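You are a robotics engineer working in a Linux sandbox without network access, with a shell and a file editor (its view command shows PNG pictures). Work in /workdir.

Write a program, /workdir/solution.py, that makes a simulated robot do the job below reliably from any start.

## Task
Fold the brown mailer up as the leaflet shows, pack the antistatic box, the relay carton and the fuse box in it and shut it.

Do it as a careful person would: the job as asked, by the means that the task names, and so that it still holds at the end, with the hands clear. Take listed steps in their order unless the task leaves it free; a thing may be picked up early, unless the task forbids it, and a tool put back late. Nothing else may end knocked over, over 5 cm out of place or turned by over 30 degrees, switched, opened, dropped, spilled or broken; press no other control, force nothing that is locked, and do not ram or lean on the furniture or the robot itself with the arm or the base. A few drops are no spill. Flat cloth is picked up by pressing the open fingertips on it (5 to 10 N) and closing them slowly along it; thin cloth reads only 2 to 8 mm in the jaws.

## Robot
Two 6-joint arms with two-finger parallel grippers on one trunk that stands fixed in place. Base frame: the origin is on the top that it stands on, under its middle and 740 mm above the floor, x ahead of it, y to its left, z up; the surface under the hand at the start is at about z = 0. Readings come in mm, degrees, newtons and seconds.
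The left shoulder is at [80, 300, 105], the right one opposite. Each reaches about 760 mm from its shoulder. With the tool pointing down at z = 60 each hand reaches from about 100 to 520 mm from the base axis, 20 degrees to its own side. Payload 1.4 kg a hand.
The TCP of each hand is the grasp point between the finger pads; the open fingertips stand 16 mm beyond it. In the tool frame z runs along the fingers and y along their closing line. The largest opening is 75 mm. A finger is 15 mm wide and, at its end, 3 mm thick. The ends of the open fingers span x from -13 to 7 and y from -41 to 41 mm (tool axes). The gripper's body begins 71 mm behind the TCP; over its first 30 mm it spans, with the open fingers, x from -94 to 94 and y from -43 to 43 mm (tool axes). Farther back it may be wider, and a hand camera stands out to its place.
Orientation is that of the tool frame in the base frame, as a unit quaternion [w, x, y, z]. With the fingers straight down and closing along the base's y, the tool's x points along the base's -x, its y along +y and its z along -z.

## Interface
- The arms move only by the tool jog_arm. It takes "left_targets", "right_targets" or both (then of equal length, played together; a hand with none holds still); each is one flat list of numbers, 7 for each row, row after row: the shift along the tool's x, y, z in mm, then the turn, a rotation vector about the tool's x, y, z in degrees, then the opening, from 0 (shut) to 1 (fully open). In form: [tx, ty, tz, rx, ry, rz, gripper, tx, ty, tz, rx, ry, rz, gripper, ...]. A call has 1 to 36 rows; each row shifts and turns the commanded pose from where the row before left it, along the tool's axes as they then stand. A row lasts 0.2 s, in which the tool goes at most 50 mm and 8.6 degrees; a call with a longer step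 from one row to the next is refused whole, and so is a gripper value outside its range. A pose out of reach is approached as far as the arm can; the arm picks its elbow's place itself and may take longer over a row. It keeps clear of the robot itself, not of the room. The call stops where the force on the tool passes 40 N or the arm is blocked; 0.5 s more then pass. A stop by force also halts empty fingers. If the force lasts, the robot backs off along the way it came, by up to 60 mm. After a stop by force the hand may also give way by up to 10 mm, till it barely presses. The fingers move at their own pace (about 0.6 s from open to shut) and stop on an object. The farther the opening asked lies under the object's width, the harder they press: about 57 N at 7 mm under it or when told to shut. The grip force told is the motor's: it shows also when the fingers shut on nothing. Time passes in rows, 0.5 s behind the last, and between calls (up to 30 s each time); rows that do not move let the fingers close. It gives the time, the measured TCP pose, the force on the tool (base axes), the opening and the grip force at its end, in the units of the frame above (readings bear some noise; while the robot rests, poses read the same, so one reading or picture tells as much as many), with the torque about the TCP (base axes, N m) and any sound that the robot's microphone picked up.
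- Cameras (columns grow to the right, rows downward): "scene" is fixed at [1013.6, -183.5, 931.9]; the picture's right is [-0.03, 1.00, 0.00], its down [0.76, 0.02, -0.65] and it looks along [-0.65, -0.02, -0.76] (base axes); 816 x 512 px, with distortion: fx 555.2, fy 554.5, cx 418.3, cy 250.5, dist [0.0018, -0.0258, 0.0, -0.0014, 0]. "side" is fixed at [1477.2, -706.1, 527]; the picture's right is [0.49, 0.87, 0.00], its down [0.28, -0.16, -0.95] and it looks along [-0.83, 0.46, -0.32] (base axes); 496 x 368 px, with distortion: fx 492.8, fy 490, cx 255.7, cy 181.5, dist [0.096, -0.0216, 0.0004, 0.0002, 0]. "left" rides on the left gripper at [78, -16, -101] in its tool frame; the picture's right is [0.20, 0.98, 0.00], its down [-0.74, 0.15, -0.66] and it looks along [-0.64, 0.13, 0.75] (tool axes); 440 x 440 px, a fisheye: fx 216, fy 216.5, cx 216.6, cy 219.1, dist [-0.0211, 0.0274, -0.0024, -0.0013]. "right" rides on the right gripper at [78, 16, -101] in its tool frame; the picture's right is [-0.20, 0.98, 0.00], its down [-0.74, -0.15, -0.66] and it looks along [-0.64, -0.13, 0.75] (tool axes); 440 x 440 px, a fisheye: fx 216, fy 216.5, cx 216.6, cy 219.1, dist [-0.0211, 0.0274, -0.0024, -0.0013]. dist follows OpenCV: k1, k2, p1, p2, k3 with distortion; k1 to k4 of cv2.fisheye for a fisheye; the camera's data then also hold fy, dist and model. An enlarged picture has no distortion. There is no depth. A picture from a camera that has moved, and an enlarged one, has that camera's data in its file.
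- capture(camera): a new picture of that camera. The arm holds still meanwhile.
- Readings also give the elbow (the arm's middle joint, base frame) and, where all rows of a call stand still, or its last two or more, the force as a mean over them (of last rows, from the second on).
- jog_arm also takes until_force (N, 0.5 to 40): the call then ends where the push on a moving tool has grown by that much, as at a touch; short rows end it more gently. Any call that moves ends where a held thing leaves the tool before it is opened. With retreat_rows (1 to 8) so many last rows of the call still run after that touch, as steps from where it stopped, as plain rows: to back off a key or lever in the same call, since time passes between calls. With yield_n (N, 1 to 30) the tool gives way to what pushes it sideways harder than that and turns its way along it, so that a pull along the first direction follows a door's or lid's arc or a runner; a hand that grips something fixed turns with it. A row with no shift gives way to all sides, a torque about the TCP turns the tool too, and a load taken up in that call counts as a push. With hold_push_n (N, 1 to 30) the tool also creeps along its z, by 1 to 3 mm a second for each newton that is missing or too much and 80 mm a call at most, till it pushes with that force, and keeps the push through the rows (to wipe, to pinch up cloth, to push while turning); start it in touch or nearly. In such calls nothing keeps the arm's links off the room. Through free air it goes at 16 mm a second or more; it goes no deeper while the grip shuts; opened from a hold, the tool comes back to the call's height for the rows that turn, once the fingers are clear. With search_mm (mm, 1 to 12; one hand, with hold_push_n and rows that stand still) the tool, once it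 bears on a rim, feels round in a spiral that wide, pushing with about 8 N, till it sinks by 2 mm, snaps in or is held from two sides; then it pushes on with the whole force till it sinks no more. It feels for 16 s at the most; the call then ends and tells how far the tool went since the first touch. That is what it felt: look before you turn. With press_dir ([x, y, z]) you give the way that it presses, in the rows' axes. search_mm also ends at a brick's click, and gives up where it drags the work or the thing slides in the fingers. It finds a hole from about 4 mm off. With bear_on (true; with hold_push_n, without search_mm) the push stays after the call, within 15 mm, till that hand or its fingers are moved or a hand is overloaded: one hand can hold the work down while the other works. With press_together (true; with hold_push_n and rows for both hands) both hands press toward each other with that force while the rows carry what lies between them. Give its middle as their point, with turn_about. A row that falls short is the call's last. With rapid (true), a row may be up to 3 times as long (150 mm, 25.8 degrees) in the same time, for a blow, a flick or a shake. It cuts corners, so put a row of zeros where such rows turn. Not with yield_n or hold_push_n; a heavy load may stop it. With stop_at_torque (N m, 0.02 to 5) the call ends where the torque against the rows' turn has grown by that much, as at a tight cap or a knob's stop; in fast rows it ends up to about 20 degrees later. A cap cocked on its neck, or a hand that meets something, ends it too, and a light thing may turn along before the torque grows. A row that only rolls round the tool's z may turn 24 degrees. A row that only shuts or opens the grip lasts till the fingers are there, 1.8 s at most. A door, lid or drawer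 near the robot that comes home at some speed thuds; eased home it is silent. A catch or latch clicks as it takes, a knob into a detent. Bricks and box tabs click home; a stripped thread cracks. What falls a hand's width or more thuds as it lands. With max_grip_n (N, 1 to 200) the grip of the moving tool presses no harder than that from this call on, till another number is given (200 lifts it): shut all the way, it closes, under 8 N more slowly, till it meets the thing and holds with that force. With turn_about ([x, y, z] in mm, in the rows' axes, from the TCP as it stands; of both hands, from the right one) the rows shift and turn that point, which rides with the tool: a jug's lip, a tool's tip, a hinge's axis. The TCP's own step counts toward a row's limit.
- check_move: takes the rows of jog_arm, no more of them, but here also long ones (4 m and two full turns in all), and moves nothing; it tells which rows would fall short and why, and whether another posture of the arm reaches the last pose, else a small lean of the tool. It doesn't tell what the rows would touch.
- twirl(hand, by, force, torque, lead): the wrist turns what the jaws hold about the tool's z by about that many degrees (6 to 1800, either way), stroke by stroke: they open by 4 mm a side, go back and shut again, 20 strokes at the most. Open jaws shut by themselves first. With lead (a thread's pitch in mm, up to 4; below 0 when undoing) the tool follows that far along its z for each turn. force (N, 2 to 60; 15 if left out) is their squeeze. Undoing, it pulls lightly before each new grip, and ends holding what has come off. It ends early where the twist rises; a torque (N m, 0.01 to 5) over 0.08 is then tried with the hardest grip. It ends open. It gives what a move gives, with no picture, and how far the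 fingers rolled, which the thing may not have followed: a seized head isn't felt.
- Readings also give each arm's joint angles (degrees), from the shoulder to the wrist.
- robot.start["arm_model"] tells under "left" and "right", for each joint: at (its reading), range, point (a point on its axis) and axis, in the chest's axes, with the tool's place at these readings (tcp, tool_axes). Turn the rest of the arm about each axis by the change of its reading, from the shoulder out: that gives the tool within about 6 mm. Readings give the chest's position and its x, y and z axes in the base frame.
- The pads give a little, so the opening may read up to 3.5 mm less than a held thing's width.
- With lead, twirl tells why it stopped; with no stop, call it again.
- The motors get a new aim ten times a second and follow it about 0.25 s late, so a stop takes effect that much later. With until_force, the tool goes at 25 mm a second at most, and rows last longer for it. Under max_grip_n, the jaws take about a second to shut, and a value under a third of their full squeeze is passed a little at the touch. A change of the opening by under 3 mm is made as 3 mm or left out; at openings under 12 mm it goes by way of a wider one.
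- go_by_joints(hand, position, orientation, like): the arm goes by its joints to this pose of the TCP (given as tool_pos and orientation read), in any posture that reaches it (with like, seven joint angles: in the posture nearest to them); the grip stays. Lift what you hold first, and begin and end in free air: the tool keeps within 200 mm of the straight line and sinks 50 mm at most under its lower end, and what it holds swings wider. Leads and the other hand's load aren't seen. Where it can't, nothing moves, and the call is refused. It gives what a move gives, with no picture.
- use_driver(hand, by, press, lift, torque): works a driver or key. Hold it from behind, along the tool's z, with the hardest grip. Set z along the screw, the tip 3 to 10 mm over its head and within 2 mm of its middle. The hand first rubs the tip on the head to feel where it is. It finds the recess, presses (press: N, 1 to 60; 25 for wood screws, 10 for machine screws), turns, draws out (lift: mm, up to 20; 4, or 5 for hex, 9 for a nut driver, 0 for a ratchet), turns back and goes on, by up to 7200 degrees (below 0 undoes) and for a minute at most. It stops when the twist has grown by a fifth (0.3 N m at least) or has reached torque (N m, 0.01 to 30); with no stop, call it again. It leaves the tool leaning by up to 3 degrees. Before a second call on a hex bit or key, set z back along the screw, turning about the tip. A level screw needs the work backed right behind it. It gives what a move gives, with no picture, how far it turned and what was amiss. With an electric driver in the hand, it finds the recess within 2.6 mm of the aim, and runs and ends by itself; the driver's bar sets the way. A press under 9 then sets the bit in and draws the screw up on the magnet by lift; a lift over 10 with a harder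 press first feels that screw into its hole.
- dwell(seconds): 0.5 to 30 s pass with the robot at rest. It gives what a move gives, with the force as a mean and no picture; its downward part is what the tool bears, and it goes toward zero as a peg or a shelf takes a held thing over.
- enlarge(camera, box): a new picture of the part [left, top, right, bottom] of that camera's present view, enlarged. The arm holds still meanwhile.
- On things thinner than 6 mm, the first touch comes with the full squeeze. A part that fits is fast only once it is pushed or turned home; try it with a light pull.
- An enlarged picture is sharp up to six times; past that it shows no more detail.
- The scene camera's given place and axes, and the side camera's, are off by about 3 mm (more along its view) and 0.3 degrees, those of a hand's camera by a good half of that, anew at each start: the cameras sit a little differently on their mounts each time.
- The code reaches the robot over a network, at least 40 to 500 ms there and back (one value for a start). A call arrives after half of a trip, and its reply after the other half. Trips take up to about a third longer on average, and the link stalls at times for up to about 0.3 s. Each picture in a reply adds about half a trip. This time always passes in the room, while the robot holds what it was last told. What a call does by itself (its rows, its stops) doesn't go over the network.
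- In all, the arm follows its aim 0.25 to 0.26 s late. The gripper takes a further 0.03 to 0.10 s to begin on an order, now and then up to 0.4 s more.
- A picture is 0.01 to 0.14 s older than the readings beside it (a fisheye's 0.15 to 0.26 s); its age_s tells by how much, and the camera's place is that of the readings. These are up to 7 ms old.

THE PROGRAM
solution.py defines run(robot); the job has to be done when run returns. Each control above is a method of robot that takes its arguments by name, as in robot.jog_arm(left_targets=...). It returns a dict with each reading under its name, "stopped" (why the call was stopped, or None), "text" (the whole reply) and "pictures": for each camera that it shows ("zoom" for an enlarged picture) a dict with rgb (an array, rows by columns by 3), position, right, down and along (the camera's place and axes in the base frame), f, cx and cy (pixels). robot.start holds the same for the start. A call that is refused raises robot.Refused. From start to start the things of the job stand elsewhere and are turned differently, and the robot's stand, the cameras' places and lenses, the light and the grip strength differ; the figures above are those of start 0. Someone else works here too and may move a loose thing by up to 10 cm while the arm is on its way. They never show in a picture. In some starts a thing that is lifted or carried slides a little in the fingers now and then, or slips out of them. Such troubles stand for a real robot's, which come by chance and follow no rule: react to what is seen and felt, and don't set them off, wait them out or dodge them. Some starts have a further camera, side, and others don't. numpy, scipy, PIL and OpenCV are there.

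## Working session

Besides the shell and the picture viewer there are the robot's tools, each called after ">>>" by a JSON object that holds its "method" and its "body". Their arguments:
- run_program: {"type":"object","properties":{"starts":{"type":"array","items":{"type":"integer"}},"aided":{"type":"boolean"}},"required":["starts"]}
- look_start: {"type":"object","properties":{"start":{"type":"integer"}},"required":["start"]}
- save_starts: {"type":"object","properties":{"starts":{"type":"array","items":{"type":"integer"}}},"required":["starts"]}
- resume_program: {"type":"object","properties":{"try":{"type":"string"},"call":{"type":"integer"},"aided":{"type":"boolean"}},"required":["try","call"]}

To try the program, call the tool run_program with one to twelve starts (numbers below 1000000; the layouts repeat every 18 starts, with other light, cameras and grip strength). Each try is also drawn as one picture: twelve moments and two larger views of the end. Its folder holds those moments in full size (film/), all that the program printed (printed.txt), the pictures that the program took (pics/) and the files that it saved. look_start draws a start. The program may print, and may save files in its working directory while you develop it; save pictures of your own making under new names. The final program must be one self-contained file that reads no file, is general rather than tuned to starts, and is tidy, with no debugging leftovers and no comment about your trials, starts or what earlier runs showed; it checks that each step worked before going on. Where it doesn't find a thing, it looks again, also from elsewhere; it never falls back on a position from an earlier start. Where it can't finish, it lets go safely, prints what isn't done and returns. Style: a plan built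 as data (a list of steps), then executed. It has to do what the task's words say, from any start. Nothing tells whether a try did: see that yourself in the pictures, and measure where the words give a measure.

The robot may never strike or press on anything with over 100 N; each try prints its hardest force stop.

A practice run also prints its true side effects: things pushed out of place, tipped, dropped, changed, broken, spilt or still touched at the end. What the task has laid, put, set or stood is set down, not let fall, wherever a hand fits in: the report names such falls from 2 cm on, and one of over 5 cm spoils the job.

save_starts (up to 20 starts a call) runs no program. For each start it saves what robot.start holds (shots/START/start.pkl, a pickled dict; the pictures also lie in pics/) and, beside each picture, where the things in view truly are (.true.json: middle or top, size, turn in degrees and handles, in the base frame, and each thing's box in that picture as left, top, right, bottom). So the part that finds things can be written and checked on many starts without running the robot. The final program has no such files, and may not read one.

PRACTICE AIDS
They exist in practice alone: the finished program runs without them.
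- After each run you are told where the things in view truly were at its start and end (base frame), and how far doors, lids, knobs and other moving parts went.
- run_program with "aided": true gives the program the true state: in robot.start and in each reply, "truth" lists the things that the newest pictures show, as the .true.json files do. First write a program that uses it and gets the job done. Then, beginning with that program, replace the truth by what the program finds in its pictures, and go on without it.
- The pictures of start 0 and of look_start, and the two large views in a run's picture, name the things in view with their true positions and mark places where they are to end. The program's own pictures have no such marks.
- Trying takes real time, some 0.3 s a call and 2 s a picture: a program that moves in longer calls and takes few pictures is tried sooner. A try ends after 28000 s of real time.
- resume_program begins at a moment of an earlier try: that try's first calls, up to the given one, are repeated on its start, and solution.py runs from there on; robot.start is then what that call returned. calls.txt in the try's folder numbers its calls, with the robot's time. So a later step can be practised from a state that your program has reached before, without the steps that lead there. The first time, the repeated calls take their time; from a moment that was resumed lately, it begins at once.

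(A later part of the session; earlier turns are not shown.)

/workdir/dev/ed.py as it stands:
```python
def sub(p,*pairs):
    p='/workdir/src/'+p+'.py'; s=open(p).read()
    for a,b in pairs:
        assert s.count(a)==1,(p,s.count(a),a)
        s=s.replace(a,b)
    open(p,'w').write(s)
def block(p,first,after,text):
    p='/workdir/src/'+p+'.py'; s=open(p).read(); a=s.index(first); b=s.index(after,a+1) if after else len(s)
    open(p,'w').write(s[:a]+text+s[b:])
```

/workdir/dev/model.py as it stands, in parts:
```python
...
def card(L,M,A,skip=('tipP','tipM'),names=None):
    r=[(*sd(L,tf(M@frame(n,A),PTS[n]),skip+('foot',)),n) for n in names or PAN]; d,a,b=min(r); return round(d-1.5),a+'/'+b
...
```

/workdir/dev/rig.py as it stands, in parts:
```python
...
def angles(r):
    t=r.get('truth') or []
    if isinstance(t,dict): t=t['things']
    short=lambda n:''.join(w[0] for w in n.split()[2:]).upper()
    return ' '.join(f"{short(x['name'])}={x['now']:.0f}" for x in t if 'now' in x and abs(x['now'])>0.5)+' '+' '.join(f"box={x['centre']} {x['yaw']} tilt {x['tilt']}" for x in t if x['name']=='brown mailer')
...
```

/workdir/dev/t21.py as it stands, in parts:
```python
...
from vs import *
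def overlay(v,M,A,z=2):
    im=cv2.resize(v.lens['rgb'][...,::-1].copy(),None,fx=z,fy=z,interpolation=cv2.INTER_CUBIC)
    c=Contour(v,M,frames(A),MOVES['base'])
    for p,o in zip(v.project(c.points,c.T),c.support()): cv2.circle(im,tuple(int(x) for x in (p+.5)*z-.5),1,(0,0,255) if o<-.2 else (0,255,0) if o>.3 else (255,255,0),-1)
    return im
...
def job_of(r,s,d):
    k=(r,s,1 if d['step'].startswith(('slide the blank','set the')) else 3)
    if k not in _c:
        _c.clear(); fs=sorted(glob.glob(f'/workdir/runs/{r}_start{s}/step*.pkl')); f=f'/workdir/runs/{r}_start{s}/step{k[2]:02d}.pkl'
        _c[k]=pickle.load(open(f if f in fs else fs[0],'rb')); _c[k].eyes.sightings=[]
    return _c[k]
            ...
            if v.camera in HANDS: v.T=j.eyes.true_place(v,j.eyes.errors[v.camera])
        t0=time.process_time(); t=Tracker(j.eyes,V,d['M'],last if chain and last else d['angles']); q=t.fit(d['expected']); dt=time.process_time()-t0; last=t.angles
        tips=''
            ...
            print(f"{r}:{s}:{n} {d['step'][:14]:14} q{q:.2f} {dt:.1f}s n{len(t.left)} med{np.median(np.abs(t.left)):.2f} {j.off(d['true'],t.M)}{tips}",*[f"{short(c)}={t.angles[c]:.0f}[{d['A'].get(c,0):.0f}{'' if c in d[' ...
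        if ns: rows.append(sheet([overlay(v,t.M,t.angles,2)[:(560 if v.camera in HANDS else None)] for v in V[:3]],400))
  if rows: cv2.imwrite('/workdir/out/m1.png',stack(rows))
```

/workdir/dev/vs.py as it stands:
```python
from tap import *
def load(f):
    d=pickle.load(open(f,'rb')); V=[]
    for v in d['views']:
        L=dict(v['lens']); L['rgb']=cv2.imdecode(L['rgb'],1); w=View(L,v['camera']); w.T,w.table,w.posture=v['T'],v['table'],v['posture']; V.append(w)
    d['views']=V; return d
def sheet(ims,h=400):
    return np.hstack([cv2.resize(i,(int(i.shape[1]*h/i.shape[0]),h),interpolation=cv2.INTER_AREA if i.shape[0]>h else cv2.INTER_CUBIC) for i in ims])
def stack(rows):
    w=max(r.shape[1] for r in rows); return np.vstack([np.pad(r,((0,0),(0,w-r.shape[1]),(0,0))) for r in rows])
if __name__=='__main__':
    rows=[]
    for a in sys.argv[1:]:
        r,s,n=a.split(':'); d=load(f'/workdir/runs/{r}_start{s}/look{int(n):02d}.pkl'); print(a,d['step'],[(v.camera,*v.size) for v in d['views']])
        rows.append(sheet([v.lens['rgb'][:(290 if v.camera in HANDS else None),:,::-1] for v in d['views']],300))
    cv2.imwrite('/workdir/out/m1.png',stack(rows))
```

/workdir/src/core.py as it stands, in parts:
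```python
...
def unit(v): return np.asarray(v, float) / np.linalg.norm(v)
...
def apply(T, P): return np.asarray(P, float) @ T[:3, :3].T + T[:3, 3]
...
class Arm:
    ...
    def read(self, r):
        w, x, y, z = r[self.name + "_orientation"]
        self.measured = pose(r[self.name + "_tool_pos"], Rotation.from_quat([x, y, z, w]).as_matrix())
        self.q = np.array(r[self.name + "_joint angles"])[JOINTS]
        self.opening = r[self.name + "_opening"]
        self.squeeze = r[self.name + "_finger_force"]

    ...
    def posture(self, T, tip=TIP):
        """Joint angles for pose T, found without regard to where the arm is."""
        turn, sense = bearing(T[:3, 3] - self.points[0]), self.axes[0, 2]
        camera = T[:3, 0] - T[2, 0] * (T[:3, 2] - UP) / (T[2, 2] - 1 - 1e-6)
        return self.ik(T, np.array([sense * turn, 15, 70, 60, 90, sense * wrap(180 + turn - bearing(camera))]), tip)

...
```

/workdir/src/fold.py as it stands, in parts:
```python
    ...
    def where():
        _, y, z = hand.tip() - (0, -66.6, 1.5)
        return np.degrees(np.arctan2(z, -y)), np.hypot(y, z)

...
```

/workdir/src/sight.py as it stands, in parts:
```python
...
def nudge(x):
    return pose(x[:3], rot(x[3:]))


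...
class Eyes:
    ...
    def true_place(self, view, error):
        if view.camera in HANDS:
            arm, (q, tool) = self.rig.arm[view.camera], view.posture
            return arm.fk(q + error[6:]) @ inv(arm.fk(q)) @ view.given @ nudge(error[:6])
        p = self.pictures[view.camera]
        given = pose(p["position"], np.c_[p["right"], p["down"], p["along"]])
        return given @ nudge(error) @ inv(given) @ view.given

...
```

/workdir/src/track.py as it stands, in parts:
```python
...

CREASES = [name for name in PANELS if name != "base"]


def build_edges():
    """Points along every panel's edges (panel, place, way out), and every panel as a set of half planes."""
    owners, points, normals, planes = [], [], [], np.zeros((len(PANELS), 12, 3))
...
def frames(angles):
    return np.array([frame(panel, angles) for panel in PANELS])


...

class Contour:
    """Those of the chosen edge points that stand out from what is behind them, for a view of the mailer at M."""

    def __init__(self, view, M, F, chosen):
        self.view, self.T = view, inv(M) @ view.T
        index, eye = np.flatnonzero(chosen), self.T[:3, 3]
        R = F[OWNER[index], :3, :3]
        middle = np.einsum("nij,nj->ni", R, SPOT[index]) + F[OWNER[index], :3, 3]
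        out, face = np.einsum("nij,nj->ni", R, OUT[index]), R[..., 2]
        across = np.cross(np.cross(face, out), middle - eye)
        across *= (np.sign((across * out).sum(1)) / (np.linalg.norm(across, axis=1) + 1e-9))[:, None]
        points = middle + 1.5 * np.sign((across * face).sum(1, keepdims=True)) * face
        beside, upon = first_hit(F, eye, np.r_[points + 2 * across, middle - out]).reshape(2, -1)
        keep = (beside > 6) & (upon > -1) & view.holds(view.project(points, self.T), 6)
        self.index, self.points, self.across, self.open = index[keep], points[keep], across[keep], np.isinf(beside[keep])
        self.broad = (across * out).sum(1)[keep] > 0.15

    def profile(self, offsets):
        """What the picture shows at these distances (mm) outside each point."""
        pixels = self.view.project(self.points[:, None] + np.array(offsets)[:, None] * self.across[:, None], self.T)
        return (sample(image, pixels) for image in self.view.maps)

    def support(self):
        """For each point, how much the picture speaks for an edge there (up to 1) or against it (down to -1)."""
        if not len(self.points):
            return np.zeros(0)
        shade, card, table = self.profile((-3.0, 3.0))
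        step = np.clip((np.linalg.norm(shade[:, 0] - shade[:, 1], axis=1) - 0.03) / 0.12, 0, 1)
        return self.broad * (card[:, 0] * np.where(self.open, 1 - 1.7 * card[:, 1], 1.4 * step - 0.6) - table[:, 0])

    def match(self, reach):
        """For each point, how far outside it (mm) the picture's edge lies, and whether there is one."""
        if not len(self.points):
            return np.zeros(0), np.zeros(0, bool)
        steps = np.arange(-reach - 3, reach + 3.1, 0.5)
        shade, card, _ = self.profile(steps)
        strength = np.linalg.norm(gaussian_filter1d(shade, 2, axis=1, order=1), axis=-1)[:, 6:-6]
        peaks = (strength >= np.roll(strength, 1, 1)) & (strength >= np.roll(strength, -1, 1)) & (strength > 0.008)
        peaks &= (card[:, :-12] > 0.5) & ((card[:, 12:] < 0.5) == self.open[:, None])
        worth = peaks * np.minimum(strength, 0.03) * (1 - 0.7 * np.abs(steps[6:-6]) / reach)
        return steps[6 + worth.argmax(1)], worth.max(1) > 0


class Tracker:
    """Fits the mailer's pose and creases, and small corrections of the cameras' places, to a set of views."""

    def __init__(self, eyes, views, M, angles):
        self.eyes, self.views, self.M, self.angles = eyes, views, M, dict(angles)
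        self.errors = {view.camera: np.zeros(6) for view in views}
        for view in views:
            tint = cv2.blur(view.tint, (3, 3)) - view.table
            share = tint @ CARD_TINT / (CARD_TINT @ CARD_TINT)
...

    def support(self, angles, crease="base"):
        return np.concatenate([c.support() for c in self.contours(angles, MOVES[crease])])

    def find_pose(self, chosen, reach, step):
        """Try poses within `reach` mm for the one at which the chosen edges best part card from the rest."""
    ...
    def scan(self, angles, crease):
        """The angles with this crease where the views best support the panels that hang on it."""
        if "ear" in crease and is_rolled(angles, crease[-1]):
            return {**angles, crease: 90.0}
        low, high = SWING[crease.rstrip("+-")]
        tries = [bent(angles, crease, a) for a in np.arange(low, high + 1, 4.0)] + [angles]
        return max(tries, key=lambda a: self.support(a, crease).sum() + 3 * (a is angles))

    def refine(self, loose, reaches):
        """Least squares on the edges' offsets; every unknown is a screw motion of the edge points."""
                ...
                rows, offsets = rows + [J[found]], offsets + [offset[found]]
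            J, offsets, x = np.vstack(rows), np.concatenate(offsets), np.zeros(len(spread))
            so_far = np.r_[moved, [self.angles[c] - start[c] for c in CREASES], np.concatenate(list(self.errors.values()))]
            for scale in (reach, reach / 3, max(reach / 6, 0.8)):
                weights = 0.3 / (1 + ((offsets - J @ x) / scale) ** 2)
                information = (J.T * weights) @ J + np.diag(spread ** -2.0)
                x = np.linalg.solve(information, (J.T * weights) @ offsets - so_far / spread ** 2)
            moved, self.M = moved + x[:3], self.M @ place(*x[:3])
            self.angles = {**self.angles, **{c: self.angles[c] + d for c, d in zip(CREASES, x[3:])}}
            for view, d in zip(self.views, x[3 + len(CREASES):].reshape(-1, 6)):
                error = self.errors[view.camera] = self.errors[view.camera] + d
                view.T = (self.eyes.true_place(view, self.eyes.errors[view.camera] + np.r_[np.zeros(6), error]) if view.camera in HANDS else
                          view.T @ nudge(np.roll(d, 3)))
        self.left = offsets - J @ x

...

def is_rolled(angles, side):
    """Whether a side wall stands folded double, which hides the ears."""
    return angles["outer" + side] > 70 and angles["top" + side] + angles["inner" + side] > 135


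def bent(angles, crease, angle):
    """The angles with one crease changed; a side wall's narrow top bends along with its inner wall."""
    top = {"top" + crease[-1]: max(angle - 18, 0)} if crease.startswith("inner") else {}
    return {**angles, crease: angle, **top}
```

```bash
cd /workdir/dev; export OMP_NUM_THREADS=1 OPENBLAS_NUM_THREADS=1; (python t21.py c 062:1 062:12 > /tmp/a.txt &  python t21.py c n 062:5 060:3 > /tmp/b.txt; wait); cat /tmp/a.txt /tmp/b.txt | cut -c1-150
```

```text
062:1:5 slide the blan q0.86 0.7s n535 med0.47 (1.3,-0.3,-0.1) l(-2,1,-1) r(1,2,2)
062:1:6 slide the blan q0.89 0.7s n545 med0.46 (1.6,-0.9,0.6) l(-3,-0,-1) r(0,5,2)
062:1:8 pry up a lid w q0.89 1.4s n554 med0.46 (-0.0,-0.7,-0.6) l(1,4,0) r(1,-1,1)
062:1:9 raise the back q0.88 4.0s n586 med0.44 (-0.6,-0.7,-0.7) l(1,4,0) r(1,-1,1) B=84[77]
062:1:10 draw the maile q0.91 0.8s n668 med0.42 (0.6,-0.7,-0.1) l(-0,1,0) r(0,-0,0) B=82[77?]
062:1:11 pry up the fro q0.88 1.4s n680 med0.47 (-0.6,-1.4,-0.5) l(1,3,0) r(1,-0,1)
062:1:12 raise the fron q0.88 3.5s n682 med0.47 (-0.4,-1.6,-0.5) l(1,3,0) r(1,-0,1)
062:1:13 raise the fron q0.89 3.0s n864 med0.48 (-0.4,-0.8,-0.4) l(1,2,1) r(1,-1,1)
062:1:14 push the maile q0.90 0.6s n863 med0.49 (-0.5,-0.5,-0.6) l(1,3,1) r(1,-2,1)
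062:1:15 fold a back ea q0.91 1.2s n877 med0.49 (0.1,-1.5,-0.5) l(0,4,1) r(0,-0,1)
062:1:16 fold a front e q0.91 1.8s n846 med0.48 (0.2,-1.4,-0.6) l(0,4,1) r(0,-1,1)
062:1:17 pry up a side  q0.92 1.4s n851 med0.49 (-0.4,-1.2,0.0) l(1,2,1) r(1,2,1)
062:1:18 roll a side wa q0.89 1.9s n828 med0.50 (-0.4,-0.3,-0.7) l(1,3,1) r(0,-2,1) t-=69[80] I-=88[99] FE-=82[90]
062:1:19 fold a back ea q0.89 1.4s n848 med0.49 (-0.2,-0.8,-0.8) l(1,4,1) r(-0,-1,2) t-=69[80] I-=88[99] FE-=81[90]
062:1:20 fold a front e q0.89 1.1s n867 med0.50 (-0.4,-0.6,-0.8) l(1,4,0) r(-0,-2,1) t-=68[80] I-=88[99] FE-=81[90]
062:1:21 pry up a side  q0.88 0.8s n871 med0.49 (-0.2,-0.2,-0.6) l(1,2,-0) r(-1,-1,2) t-=67[80] I-=86[99] FE-=81[90]
062:1:22 roll a side wa q0.90 3.2s n791 med0.48 (0.1,-0.5,-0.7) l(0,4,1) r(-0,-1,2) t-=68[80] I-=88[99] FE-=81[90]
062:1:23 roll a side wa q0.89 3.8s n789 med0.49 (-0.9,-1.0,-0.7) l(2,4,1) r(1,-1,2) t+=19[14] I+=8[12] t-=67[80] I-=88[99] FE-=81[90]
062:1:24 roll a side wa q0.89 2.6s n812 med0.49 (-0.9,-0.1,-0.6) l(2,3,1) r(1,-2,1) t+=26[14] I+=2[12] t-=66[80] I-=88[99] FE-=81[90]
062:1:25 roll a side wa q0.90 2.5s n794 med0.49 (-0.5,-0.4,-0.7) l(1,4,1) r(0,-1,2) t+=32[16] I+=-1[14] t-=67[80] I-=89[99] FE-=81[90]
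062:12:5 slide the blan q0.87 0.5s n577 med0.46 (-1.0,1.7,-0.4) l(1,-1,-1) r(4,-3,2)
062:12:6 slide the blan q0.88 0.7s n557 med0.48 (-0.3,1.5,0.1) l(-1,-2,-1) r(4,-1,2)
062:12:8 pry up a lid w q0.85 1.0s n580 med0.48 (-0.6,-0.7,-0.4) l(1,2,-1) r(2,-0,1)
062:12:9 raise the back q0.86 4.9s n580 med0.47 (0.5,-1.3,0.0) l(-0,2,0) r(1,1,1)
062:12:10 draw the maile q0.91 0.7s n688 med0.48 (-0.4,-1.8,0.0) l(0,1,0) r(2,1,0)
062:12:11 draw the maile q0.90 0.8s n684 med0.47 (-0.2,-1.5,-0.7) l(0,4,0) r(2,-2,0)
062:12:12 pry up the fro q0.89 1.4s n681 med0.49 (0.1,-1.2,0.0) l(-0,1,-0) r(1,1,0)
062:12:13 raise the fron q0.88 3.4s n844 med0.49 (-0.3,-1.1,-0.6) l(1,3,1) r(2,-2,0)
062:12:14 push the maile q0.90 0.6s n853 med0.49 (0.4,-0.8,0.1) l(-0,1,0) r(2,1,2)
062:12:15 fold a back ea q0.77 1.3s n741 med0.50 (0.9,0.5,-0.0) l(0,-1,-0) r(1,-1,0)
062:12:16 fold a back ea q0.90 0.6s n844 med0.49 (-0.3,-0.5,0.1) l(0,-0,0) r(2,1,1)
062:12:17 fold a back ea q0.73 1.3s n726 med0.51 (1.5,-0.1,-0.5) l(0,1,-1) r(-1,-3,0)
062:12:18 fold a back ea q0.89 0.7s n866 med0.49 (-0.1,-0.0,-0.3) l(0,1,0) r(2,-2,2) B=84[80?]
062:12:19 fold a back ea q0.74 1.2s n741 med0.51 (1.5,-1.0,-0.2) l(-0,1,-1) r(-0,-1,1)
062:5:6 slide the blan q0.88 0.5s n357 med0.45 (-2.5,-0.2,0.2) l(2,1,1) r(3,1,-1)
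062:5:7 slide the blan q0.86 0.4s n401 med0.47 (-2.3,-0.8,-0.4) l(1,3,3) r(3,-1,-1)
062:5:9 pry up a lid w q0.84 0.8s n394 med0.46 (-0.0,-2.3,0.0) l(-0,2,2) r(0,2,-1) W+=33[29]
062:5:10 raise the back q0.84 3.2s n432 med0.44 (0.1,-2.1,0.2) l(-1,2,1) r(1,2,-1)
062:5:11 draw the maile q0.84 0.7s n505 med0.49 (-0.0,-3.9,0.3) l(-1,1,2) r(-0,3,0)
062:5:12 pry up the fro q0.84 1.0s n502 med0.49 (0.6,-2.7,0.7) l(-2,-0,1) r(-1,4,-0)
062:5:13 raise the fron q0.83 2.0s n604 med0.48 (-0.4,-1.8,0.2) l(-1,1,1) r(0,2,-0)
062:5:14 push the maile q0.85 0.5s n604 med0.49 (1.0,-2.0,0.3) l(-2,0,2) r(-1,2,0)
062:5:15 fold a back ea q0.86 1.4s n609 med0.48 (0.4,-2.4,0.8) l(-1,-1,2) r(-0,5,1)
062:5:16 fold a front e q0.88 1.4s n634 med0.49 (0.2,-1.5,0.8) l(-2,-2,1) r(-0,4,0)
062:5:17 roll a side wa q0.79 3.1s n616 med0.49 (1.1,-0.4,-0.2) l(-3,1,2) r(-1,-1,-0) T=-3[0?] t+=24[40] I+=23[9] FE+=74[80]
062:5:18 roll a side wa q0.81 3.1s n656 med0.52 (1.1,-1.0,-0.0) l(-2,1,1) r(-1,1,0) t+=30[40] I+=18[9] FE+=91[80]
062:5:19 roll a side wa q0.83 3.5s n610 med0.50 (1.1,-2.0,0.8) l(-2,-1,1) r(-1,4,1) T=-3[0?] FE+=91[82] BE+=77[82]
062:5:20 roll a side wa q0.82 2.7s n629 med0.49 (0.0,-1.0,-0.0) l(-1,1,1) r(0,0,-0) T=-3[0?] FE+=92[82] BE+=103[82]
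060:3:5 slide the blan q0.81 0.4s n374 med0.50 (0.1,-0.2,-0.3) l(5,-0,-1) r(-2,-1,3)
060:3:7 pry up a lid w q0.86 1.1s n376 med0.48 (2.2,-1.4,-0.4) l(1,3,-1) r(-3,-1,2)
060:3:8 raise the back q0.85 3.1s n409 med0.47 (1.0,-3.2,0.1) l(1,2,-1) r(-1,3,2) B=83[78]
060:3:9 draw the maile q0.85 0.6s n494 med0.50 (1.5,-3.3,0.2) l(0,1,-1) r(-2,3,2) B=82[78?]
060:3:10 pry up the fro q0.84 1.1s n493 med0.50 (0.1,-3.0,-0.1) l(1,2,-2) r(-0,2,2)
060:3:11 pry up the fro q0.85 1.1s n499 med0.49 (1.0,-4.0,-0.1) l(1,3,-2) r(-1,1,2)
060:3:12 raise the fron q0.82 0.5s n498 med0.49 (0.6,-3.0,-0.1) l(1,2,-2) r(-1,2,2)
060:3:13 raise the fron q0.89 1.8s n627 med0.50 (0.3,-2.7,-0.5) l(2,3,-1) r(-1,0,2)
060:3:14 push the maile q0.87 0.5s n634 med0.50 (0.1,-3.3,-0.1) l(2,2,-1) r(-1,2,2)
060:3:15 fold a back ea q0.87 1.0s n701 med0.51 (0.1,-3.7,0.2) l(2,1,-0) r(-1,4,2) I+=4[0]
060:3:16 fold a back ea q0.88 1.4s n647 med0.51 (-0.2,-3.5,0.0) l(2,2,-0) r(-1,4,2) W-=10[6]
060:3:17 fold a front e q0.90 1.0s n620 med0.51 (-0.1,-3.7,-0.0) l(2,2,-1) r(-1,3,2) T=3[-1?]
060:3:18 pry up a side  q0.88 0.7s n616 med0.52 (-0.1,-3.9,-0.5) l(2,4,-0) r(-1,2,2) T=3[-1?]
060:3:19 roll a side wa q0.84 1.6s n652 med0.51 (-1.0,-3.0,0.1) l(3,1,-0) r(-1,2,1) t-=66[73] I-=71[106] FE-=81[90] BE-=81[90]
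060:3:20 fold a back ea q0.86 1.3s n669 med0.50 (0.0,-2.7,0.2) l(1,0,-0) r(-2,3,2) I+=4[0] t-=68[72] I-=74[107] FE-=81[90] BE-=85[90]
060:3:21 fold a front e q0.91 1.4s n679 med0.52 (-0.5,-2.3,0.1) l(2,0,-1) r(-2,3,2) I-=79[107] FE-=82[90] BE-=85[90]
060:3:22 pry up a side  q0.89 1.1s n719 med0.51 (0.2,-2.4,0.2) l(1,0,-1) r(-2,4,1) t+=2[-1] I-=84[107] FE-=81[90] BE-=85[90] W-=10[6]
060:3:23 roll a side wa q0.34 5.6s n484 med0.83 (-15.7,0.7,0.1) l(15,-2,-1) r(18,-0,0) B=90[85] L=-27[-19] O+=74[90] t+=42[76] I+=86[103] FE+=68[90] W
060:3:25 pack the antis q0.47 3.1s n499 med0.90 (-14.8,-0.9,-0.6) l(13,1,0) r(18,-1,1) B=89[85] L=-26[-19] T=4[-1?] O+=81[90] t+=39[76] I+=85[103] FE+
060:3:27 pack the relay q0.71 2.7s n515 med0.63 (-0.8,-1.6,-0.5) l(3,1,-0) r(1,0,3) L=-23[-19] T=5[-1?] t+=34[76] I+=83[103] FE+=120[90] O-=50[45] t-=
060:3:29 pack the fuse  q0.82 0.9s n531 med0.54 (2.0,-1.2,-0.4) l(0,1,-1) r(-2,1,3) L=-23[-19] T=7[-1] t+=32[76] I+=82[103] FE+=120[90] t-=50[45] I-=6
060:3:30 crease a lid w q0.84 2.7s n549 med0.54 (0.6,-1.9,0.4) l(2,-0,-0) r(-2,3,3) t+=33[76] I+=84[103] FE+=120[90] t-=50[45] I-=62[69] FE-=74[84] BE
060:3:31 crease a lid w q0.86 0.8s n616 med0.52 (1.1,-2.3,-0.6) l(1,3,-0) r(-2,0,3) t+=32[80] I+=84[99] FE+=120[90] t-=52[44] I-=66[74] BE-=63[74]
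060:3:32 crease a lid w q0.85 1.2s n554 med0.54 (1.6,-1.9,0.4) l(1,0,-0) r(-3,4,4) t+=28[80] I+=80[99?] FE+=120[90?] t-=52[44] I-=66[74] FE-=72[94] BE
060:3:33 crease a lid w q0.83 0.7s n586 med0.54 (1.5,-1.1,-0.2) l(1,2,-0) r(-2,1,3) t+=24[79] I+=76[100] FE+=120[90] t-=53[44] I-=66[74] FE-=74[94] BE
060:3:34 crease a lid w q0.88 1.2s n534 med0.58 (2.6,-1.7,-0.3) l(2,4,-0) r(-4,1,5) t+=27[79] I+=77[100] FE+=120[90?] t-=53[44] I-=65[74] FE-=76[97] B
```

```bash
cd /workdir/dev; python - <<'EOF'
from ed import *
sub('track',('''        shade, card, table = self.profile((-3.0, 3.0))
        step = np.clip((np.linalg.norm(shade[:, 0] - shade[:, 1], axis=1) - 0.03) / 0.12, 0, 1)
        return self.broad * (card[:, 0] * np.where(self.open, 1 - 1.7 * card[:, 1], 1.4 * step - 0.6) - table[:, 0])
''','''        shade, card, table = self.profile((-6.0, -3.0, 3.0, 6.0))
        step = np.linalg.norm(np.diff(shade, axis=1), axis=-1) @ (-1, 1, -1)
        return self.broad * (card[:, 1] * np.where(self.open, 1 - 1.7 * card[:, 2], np.clip(14 * step - 0.4, -0.5, 0.8)) - table[:, 1])
'''),('''        strength = np.linalg.norm(gaussian_filter1d(shade, 2, axis=1, order=1), axis=-1)[:, 6:-6]
''','''        strength = np.linalg.norm(gaussian_filter1d(shade, 2, axis=1, order=1), axis=-1)
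        strength = strength[:, 6:-6] - 0.5 * (strength[:, :-12] + strength[:, 12:])
'''),('(strength > 0.008)','(strength > 0.005)'),('np.minimum(strength, 0.03)','np.minimum(strength, 0.02)'))
EOF
export OMP_NUM_THREADS=1 OPENBLAS_NUM_THREADS=1; python t21.py n 060:3:19,23,30 062:1:18 | cut -c1-250
```

```text
060:3:19 roll a side wa q0.85 1.6s n617 med0.54 (-1.1,-2.9,-0.0) l(3,1,0) r(-1,2,1) t-=65[73] I-=123[106] FE-=81[90] BE-=96[90]
060:3:23 roll a side wa q0.28 2.8s n466 med0.61 (-14.5,2.1,-0.1) l(13,-3,-0) r(18,-2,1) B=91[85] T=44[-1?] O+=74[90] t+=38[76] I+=126[103] O-=80[50] t-=71[44] I-=108[69] FE-=98[82] BE-=89[83] W-=70[6]
060:3:30 crease a lid w q0.82 2.1s n535 med0.53 (3.4,-0.6,0.2) l(-3,-1,-1) r(-3,2,3) FE-=80[84] BE-=84[88]
062:1:18 roll a side wa q0.87 1.1s n577 med0.49 (-0.4,-0.8,-0.8) l(2,3,1) r(1,-2,1) t-=72[80] I-=117[99] FE-=83[90]
```

View /workdir/out/m1.png

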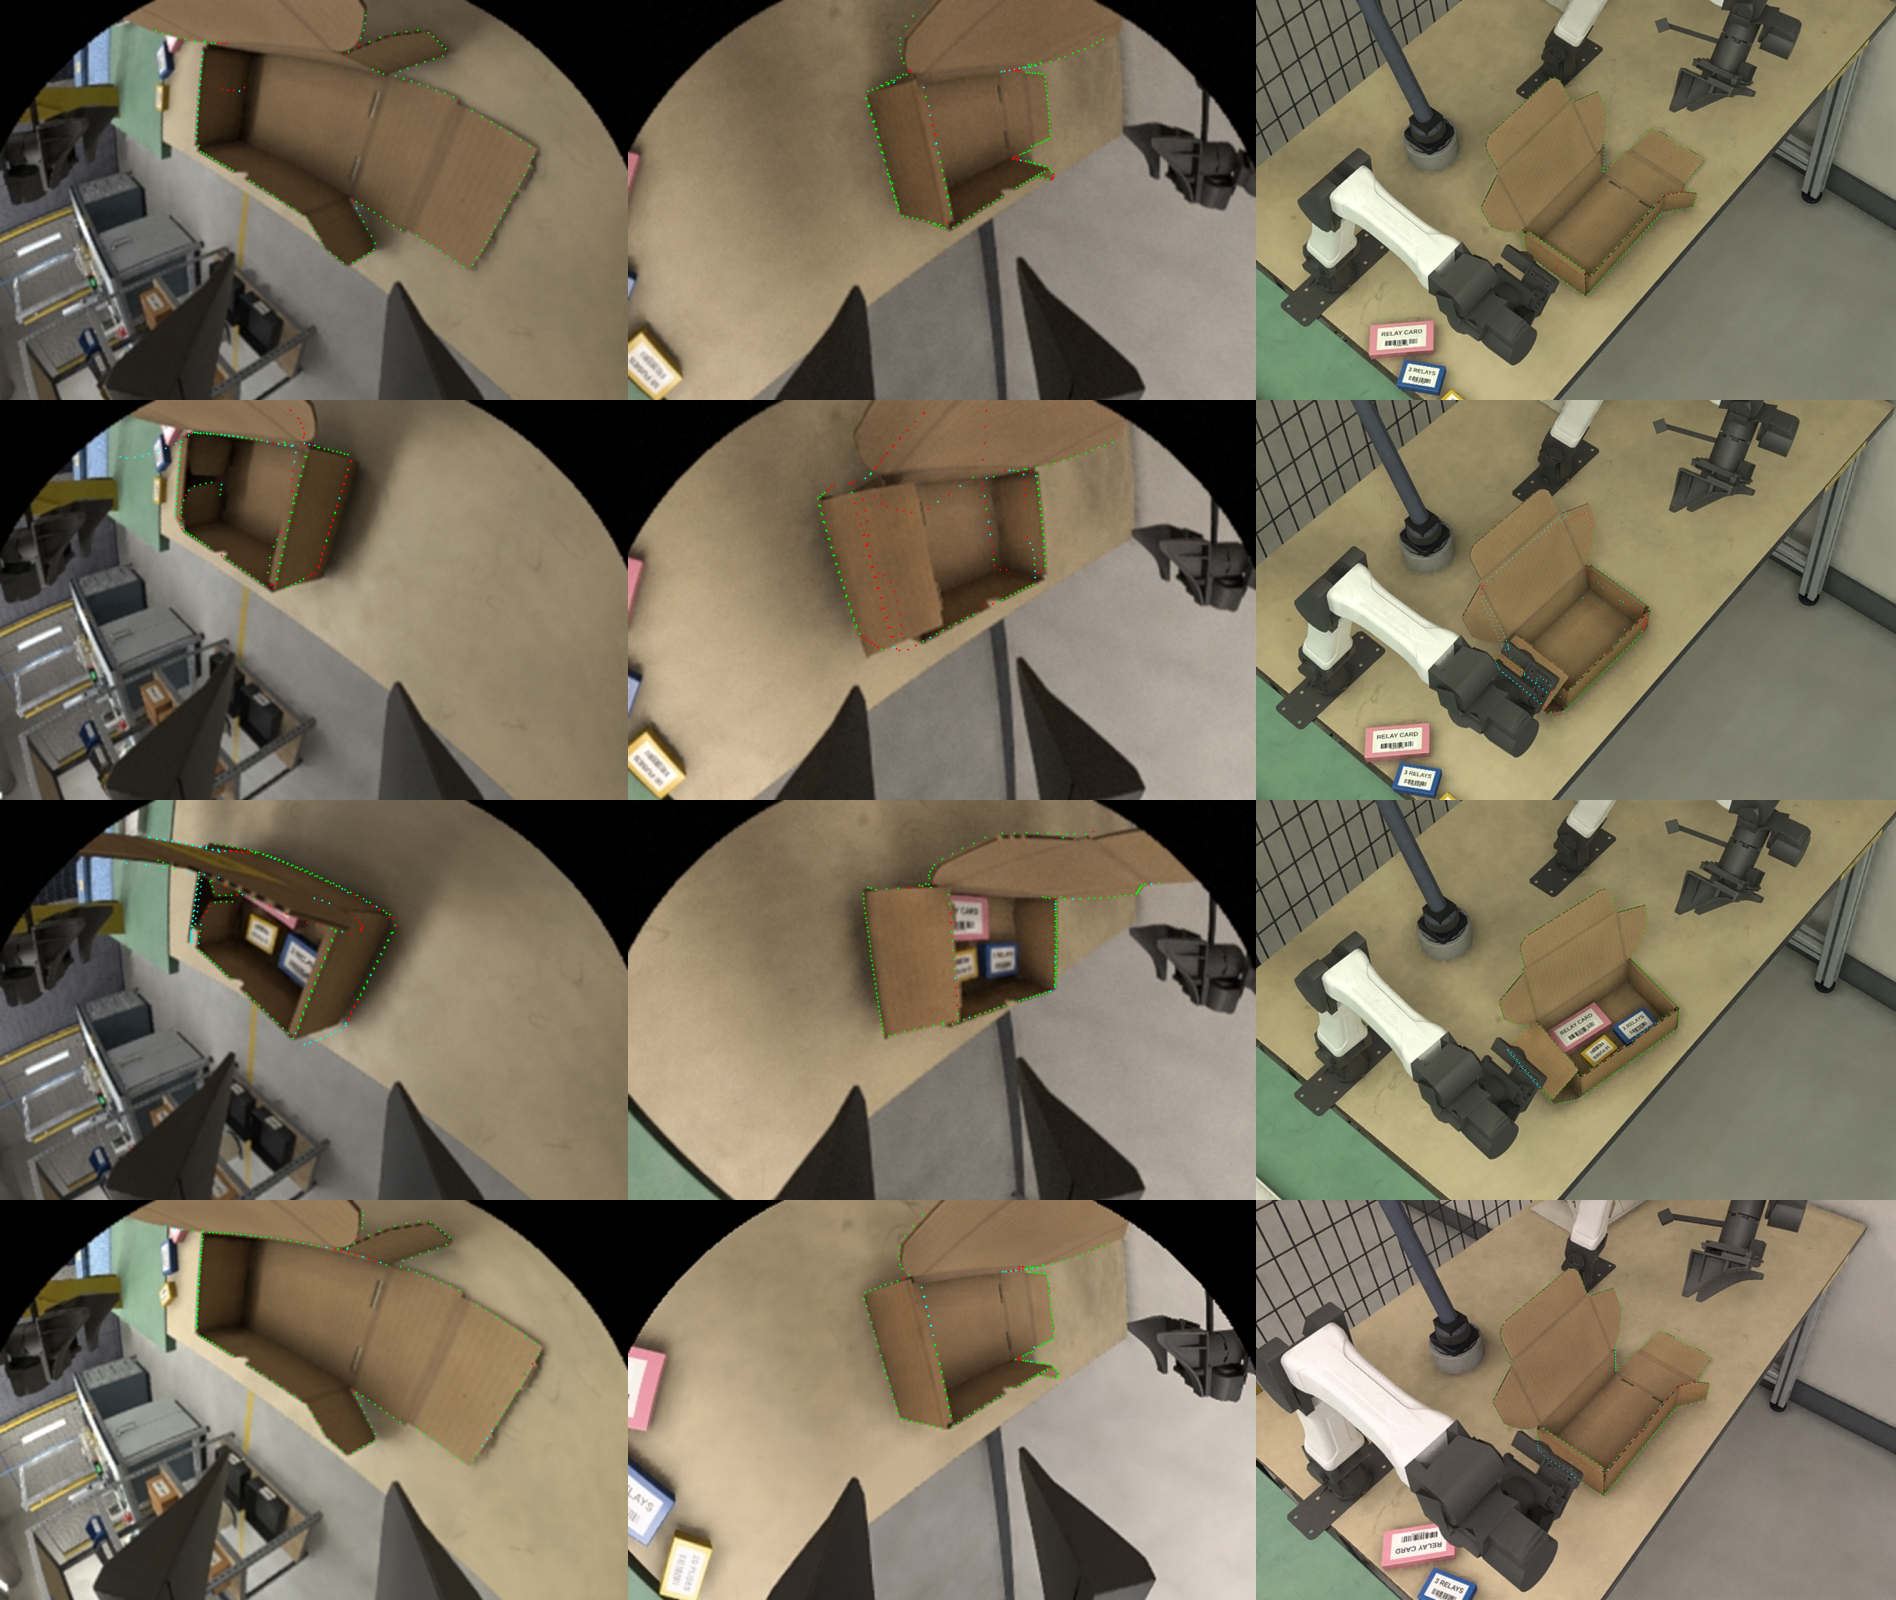

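```bash
cd /workdir/dev; python - <<'EOF'
from ed import *
block('track','class Contour:','        index, eye =','''class Contour:
    """Those of the chosen edge points that stand out from what is behind them, for a view from T (mailer frame)."""

    def __init__(self, view, T, F, chosen):
        self.view, self.T = view, T
''')
block('track','class Tracker:','    def support(self, angles, crease','''def is_rolled(angles, side):
    """Whether a side wall stands folded double, which hides its ears."""
    return angles["outer" + side] > 70 and angles["top" + side] + angles["inner" + side] > 135


def bent(angles, crease, angle):
    """The angles with one crease changed; a side wall's narrow top bends along with its inner wall."""
    top = {"top" + crease[-1]: max(angle - 18, 0)} if crease.startswith("inner") else {}
    return {**angles, crease: angle, **top}


class Fit:
    """The mailer's pose and creases, and small corrections of the cameras' places, fitted to a set of views."""

    def __init__(self, eyes, views, M, angles):
        self.eyes, self.views, self.M, self.angles = eyes, views, M, dict(angles)
        self.errors = {view.camera: np.zeros(6) for view in views}
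        self.places = [view.T for view in views]

    def contours(self, angles, chosen):
        F = frames(angles)
        return [Contour(view, inv(self.M) @ T, F, chosen) for view, T in zip(self.views, self.places)]

''')
block('track','            for view, d in zip(self.views, x[3',None,'''            for k, (view, d) in enumerate(zip(self.views, x[3 + len(CREASES):].reshape(-1, 6))):
                error = self.errors[view.camera] = self.errors[view.camera] + d
                self.places[k] = (self.eyes.true_place(view, self.eyes.errors[view.camera] + np.r_[np.zeros(6), error])
                                  if view.camera in HANDS else view.T @ nudge(np.roll(error, 3)))
        self.left = offsets - J @ x

    def solve(self, expected, doubtful, search):
        """Scan the `doubtful` creases, both as they were and as `expected`, then any other that doesn't fit."""
        if search:
            steady = MOVES["base"] & ~np.any([MOVES[c] for c in doubtful], axis=0)
            self.find_pose(steady, 96, 12)
            self.find_pose(steady, 12, 4)
        guesses, loose = [self.angles] + [{**self.angles, **expected}] * bool(expected), set(doubtful)
        for crease in filter(loose.__contains__, SCANNED):
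            guesses = [self.scan(angles, crease) for angles in guesses]
        self.angles = max(guesses, key=lambda angles: self.support(angles).sum())
        self.refine(loose, (9, 6, 4))
        for crease in SCANNED:
            support = self.support(self.angles, crease)
            if support.sum() < 0.4 * np.abs(support).sum() - 1:
                self.angles = self.scan(self.angles, crease)
                loose.add(crease)
        self.refine(loose, (5, 3, 3))
        support = self.support(self.angles)
        self.worth, self.share = support.sum(), support.sum() / (np.abs(support).sum() + 30)
        return self


def track(eyes, views, M, angles, expected):
    """The best fit to the views, from the mailer's last known state and the angles that the last step aimed at."""
    for view in views:
        tint = cv2.blur(view.tint, (3, 3)) - view.table
        share = tint @ CARD_TINT / (CARD_TINT @ CARD_TINT)
        card = (share > 0.55) & (share < 4) & (np.abs(tint @ unit(CARD_TINT[::-1] * (-1, 1))) < 0.04 + 0.025 * share)
        table = ~card & (np.linalg.norm(tint, axis=-1) < 0.055)
        view.maps = [m.astype(np.float32) for m in (np.dstack([view.log[..., 1], 1.5 * view.tint]), card, table)]
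    best = Fit(eyes, views, M, angles).solve(expected, expected, True)
    flaps = [c for c in CREASES if c[-1] in "+-"]
    for doubtful, search in (({*flaps, *expected}, True), (CREASES, False)):
        if best.share < 0.72:
            best = max(best, Fit(eyes, views, M, angles).solve(expected, doubtful, search), key=lambda fit: fit.worth)
    return best
''')
sub('track',('''CREASES = [name for name in PANELS if name != "base"]
''','''CREASES = [name for name in PANELS if name != "base"]
SWING = {"front": (0, 130), "back": (0, 130), "lid": (-60, 100), "tuck": (-30, 110), "outer": (0, 110), "inner": (-12, 100),
         "front ear": (-80, 140), "back ear": (-80, 140), "wing": (-30, 130)}
SCANNED = [crease for crease in CREASES if crease.rstrip("+-") in SWING]
'''),
("""            self.angles = {**self.angles, **{c: self.angles[c] + d for c, d in zip(CREASES, x[3:])}}
""","""            self.angles = {c: 90.0 if is_hidden(self.angles, c) else self.angles[c] + d for c, d in zip(CREASES, x[3:])}
"""),
('''        if "ear" in crease and is_rolled(angles, crease[-1]):
''','''        if is_hidden(angles, crease):
'''),
('''    """Whether a side wall stands folded double, which hides its ears."""''','''    """Whether a side wall stands folded double."""'''),
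('''def bent(''','''def is_hidden(angles, crease):
    return "ear" in crease and is_rolled(angles, crease[-1])


def bent('''))
s=open('t21.py').read()
s=s.replace("t=Tracker(j.eyes,V,d['M'],last if chain and last else d['angles']); q=t.fit(d['expected'])","t=track(j.eyes,V,d['M'],last if chain and last else d['angles'],d.get('expected',{})); q=t.share")
s=s.replace("def overlay(v,M,A,z=2)","def overlay(v,T,M,A,z=2)").replace("Contour(v,M,","Contour(v,inv(M)@T,").replace("overlay(v,t.M,t.angles,2)[:(560 if v.camera in HANDS else None)] for v in V[:3]","overlay(v,T,t.M,t.angles,2)[:(560 if v.camera in HANDS else None)] for v,T in zip(V[:3],t.places)")
open('t21.py','w').write(s)
EOF
cat > t22.py <<'EOF'
from t21 import *
for r,s in(('062',13),('062',1),('062',5),('062',12)):
    ds=[d for d in map(load,sorted(glob.glob(f'/workdir/runs/{r}_start{s}/look*.pkl'))[:9]) if d['kind']=='calib']; d=ds[-1]; j=job_of(r,s,d); V=d['views']
    for sub in([V[-2]],[V[-1]],V[0:2],V[3:5],V[6:8],V[9:11],V[12:14]):
        t=track(j.eyes,sub,d['M'],d['angles'],{}); tips=''
        for v in sub:
            if v.camera in HANDS:
                arm=j.rig.arm[v.camera]; qq=v.posture[0]+j.eyes.errors[v.camera][6:]; tips+=' ('+f0(apply(inv(t.M)@arm.fk(qq+t.errors[v.camera]),TIP)-apply(inv(d['M'])@arm.fk(qq),TIP))+')'
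        print(s,sub[0].camera,f'{t.share:.2f}',j.off(d['M'],t.M),tips,end=' | ')
    print()
EOF
export OMP_NUM_THREADS=1 OPENBLAS_NUM_THREADS=1; python t22.py & python t21.py c n q 060:3 062:5 | cut -c1-190; wait
```

```text
13 scene 0.86 (0.6,-0.9,0.1)  | 13 side 0.85 (0.1,-7.4,0.5)  | 13 left 0.82 (-1.0,-2.3,-0.5)  (1,3,-1) (0,-0,0) | 13 left 0.83 (-0.8,-2.0,-0.6)  (1,3,-1) (1,-1,1) | 13 left 0.77 (-1.5,0.8,-0.2)  (1,0,0) (2,-2,0) | 13 left 0.84 (-0.9,-1.9,-0.1)  (1,2,-0) (0,1,-0) | 13 left 0.74 (-1.5,0.8,-0.4)  (1,2,-0) (2,-3,0) | 
1 scene 0.86 (-0.2,-0.1,-0.1)  | 1 side 0.79 (1.5,1.1,-0.2)  | 1 left 0.83 (-1.0,1.1,0.2)  (2,-1,-0) (0,-0,-0) | 1 left 0.87 (-0.5,-0.6,-0.0)  (0,1,-0) (1,0,0) | 1 left 0.79 (-0.2,-0.7,0.0)  (0,-0,0) (1,1,0) | 1 left 0.83 (-0.8,-1.5,0.1)  (2,0,0) (0,1,-0) | 1 left 0.84 (-0.1,1.0,0.1)  (0,-2,-1) (0,-0,1) | 
5 scene 0.86 (-0.3,-2.4,0.0)  | 5 side 0.85 (-0.5,-1.1,-0.1)  | 5 left 0.80 (-1.6,-2.2,-0.3)  (1,2,0) (0,0,-0) | 5 left 0.85 (0.0,-0.0,-0.2)  (-1,0,1) (-0,-1,-0) | 5 left 0.69 (0.7,-0.9,0.1)  (-1,1,1) (-1,1,-0) | 5 left 0.83 (-0.3,-2.3,-0.1)  (1,3,-0) (-1,1,0) | 5 left 0.82 (0.1,1.3,-0.3)  (-1,0,0) (1,-2,0) | 
12 scene 0.86 (0.3,0.0,-0.0)  | 12 side 0.82 (-0.1,-1.0,0.4)  | 12 left 0.81 (-1.3,-0.7,-0.4)  (1,2,-0) (1,-1,0) | 12 left 0.86 (-1.1,1.0,-0.3)  (1,1,-1) (3,-2,2) | 12 left 0.67 (-3.0,0.4,0.0)  (2,-1,0) (3,0,-0) | 12 left 0.80 (-0.9,-1.6,0.1)  (1,1,1) (0,1,-1) | 12 left 0.78 (-1.2,2.2,-0.2)  (1,-1,-1) (3,-3,2) | 
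060:3:19 roll a side wa q0.86 1.1s n600 med0.57 (-1.2,-2.1,-0.1) l(3,1,0) r(-1,1,1) t-=65[73] I-=123[106]
060:3:20 fold a back ea q0.84 1.1s n652 med0.53 (-0.7,-2.7,0.1) l(2,1,-0) r(-2,3,2) t-=65[72] I-=123[107]
060:3:21 fold a front e q0.86 1.0s n632 med0.51 (-1.3,-2.3,0.1) l(3,1,-1) r(-2,3,2) t-=65[72] I-=123[107]
060:3:22 pry up a side  q0.85 0.8s n659 med0.52 (-0.8,-3.1,0.3) l(2,1,-1) r(-2,4,1) t-=65[72] I-=123[107]
060:3:23 roll a side wa q0.77 7.4s n549 med0.52 (0.4,-1.9,0.2) l(1,1,-0) r(-2,2,1) t+=62[76] I+=113[103]
060:3:25 pack the antis q0.77 0.4s n502 med0.54 (3.9,-0.9,-0.4) l(-4,1,1) r(-3,-0,2) t+=64[76] I+=115[103] I-=63[69]
060:3:27 pack the relay q0.81 0.4s n487 med0.52 (5.0,-0.5,-0.3) l(-5,1,0) r(-4,-0,2) T=5[-1?] t+=63[76] I+=115[103] I-=62[69] FE-=76[82]
060:3:29 pack the fuse  q0.79 0.5s n469 med0.51 (5.0,-0.3,-0.4) l(-5,1,0) r(-4,-0,2) T=6[-1] t+=63[76] I+=116[103] I-=62[69] FE-=75[82]
060:3:30 crease a lid w q0.78 1.9s n510 med0.55 (-2.0,-2.7,0.5) l(5,-0,-1) r(-0,4,2) t+=63[76] I+=116[103] FE-=77[84]
060:3:31 crease a lid w q0.79 0.9s n584 med0.52 (-0.0,-3.4,-0.6) l(2,4,-1) r(-2,1,2) t+=64[80] I+=116[99] t-=52[44] I-=67[74] BE-=82[74]
060:3:32 crease a lid w q0.80 1.4s n515 med0.56 (-0.4,-2.2,0.3) l(3,1,-0) r(-2,4,2) t+=63[80] I+=116[99?] t-=53[44] I-=67[74] BE-=82[76]
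060:3:33 crease a lid w q0.80 0.6s n569 med0.52 (0.3,-1.9,-0.3) l(2,3,-0) r(-2,1,2) t+=63[79] I+=117[100] t-=53[44] I-=66[74]
060:3:34 crease a lid w q0.87 0.8s n495 med0.51 (1.9,-2.3,-0.4) l(2,5,-1) r(-3,1,3) t+=62[79] I+=117[100] t-=53[44] I-=66[74] BE-=82[75]
062:5:17 roll a side wa q0.75 3.2s n605 med0.53 (0.6,-0.8,-0.2) l(-2,1,1) r(-0,-1,-0) t+=28[40] I+=20[9]
062:5:18 roll a side wa q0.78 3.0s n617 med0.51 (0.9,-1.3,-0.1) l(-2,1,1) r(-1,1,0) t+=32[40] I+=16[9]
062:5:19 roll a side wa q0.81 3.4s n579 med0.50 (1.1,-1.6,0.8) l(-2,-2,1) r(-1,3,1) BE+=72[82]
062:5:20 roll a side wa q0.78 2.5s n602 med0.50 (0.2,-2.4,0.0) l(-1,2,1) r(-0,1,0) FE+=72[82]
```

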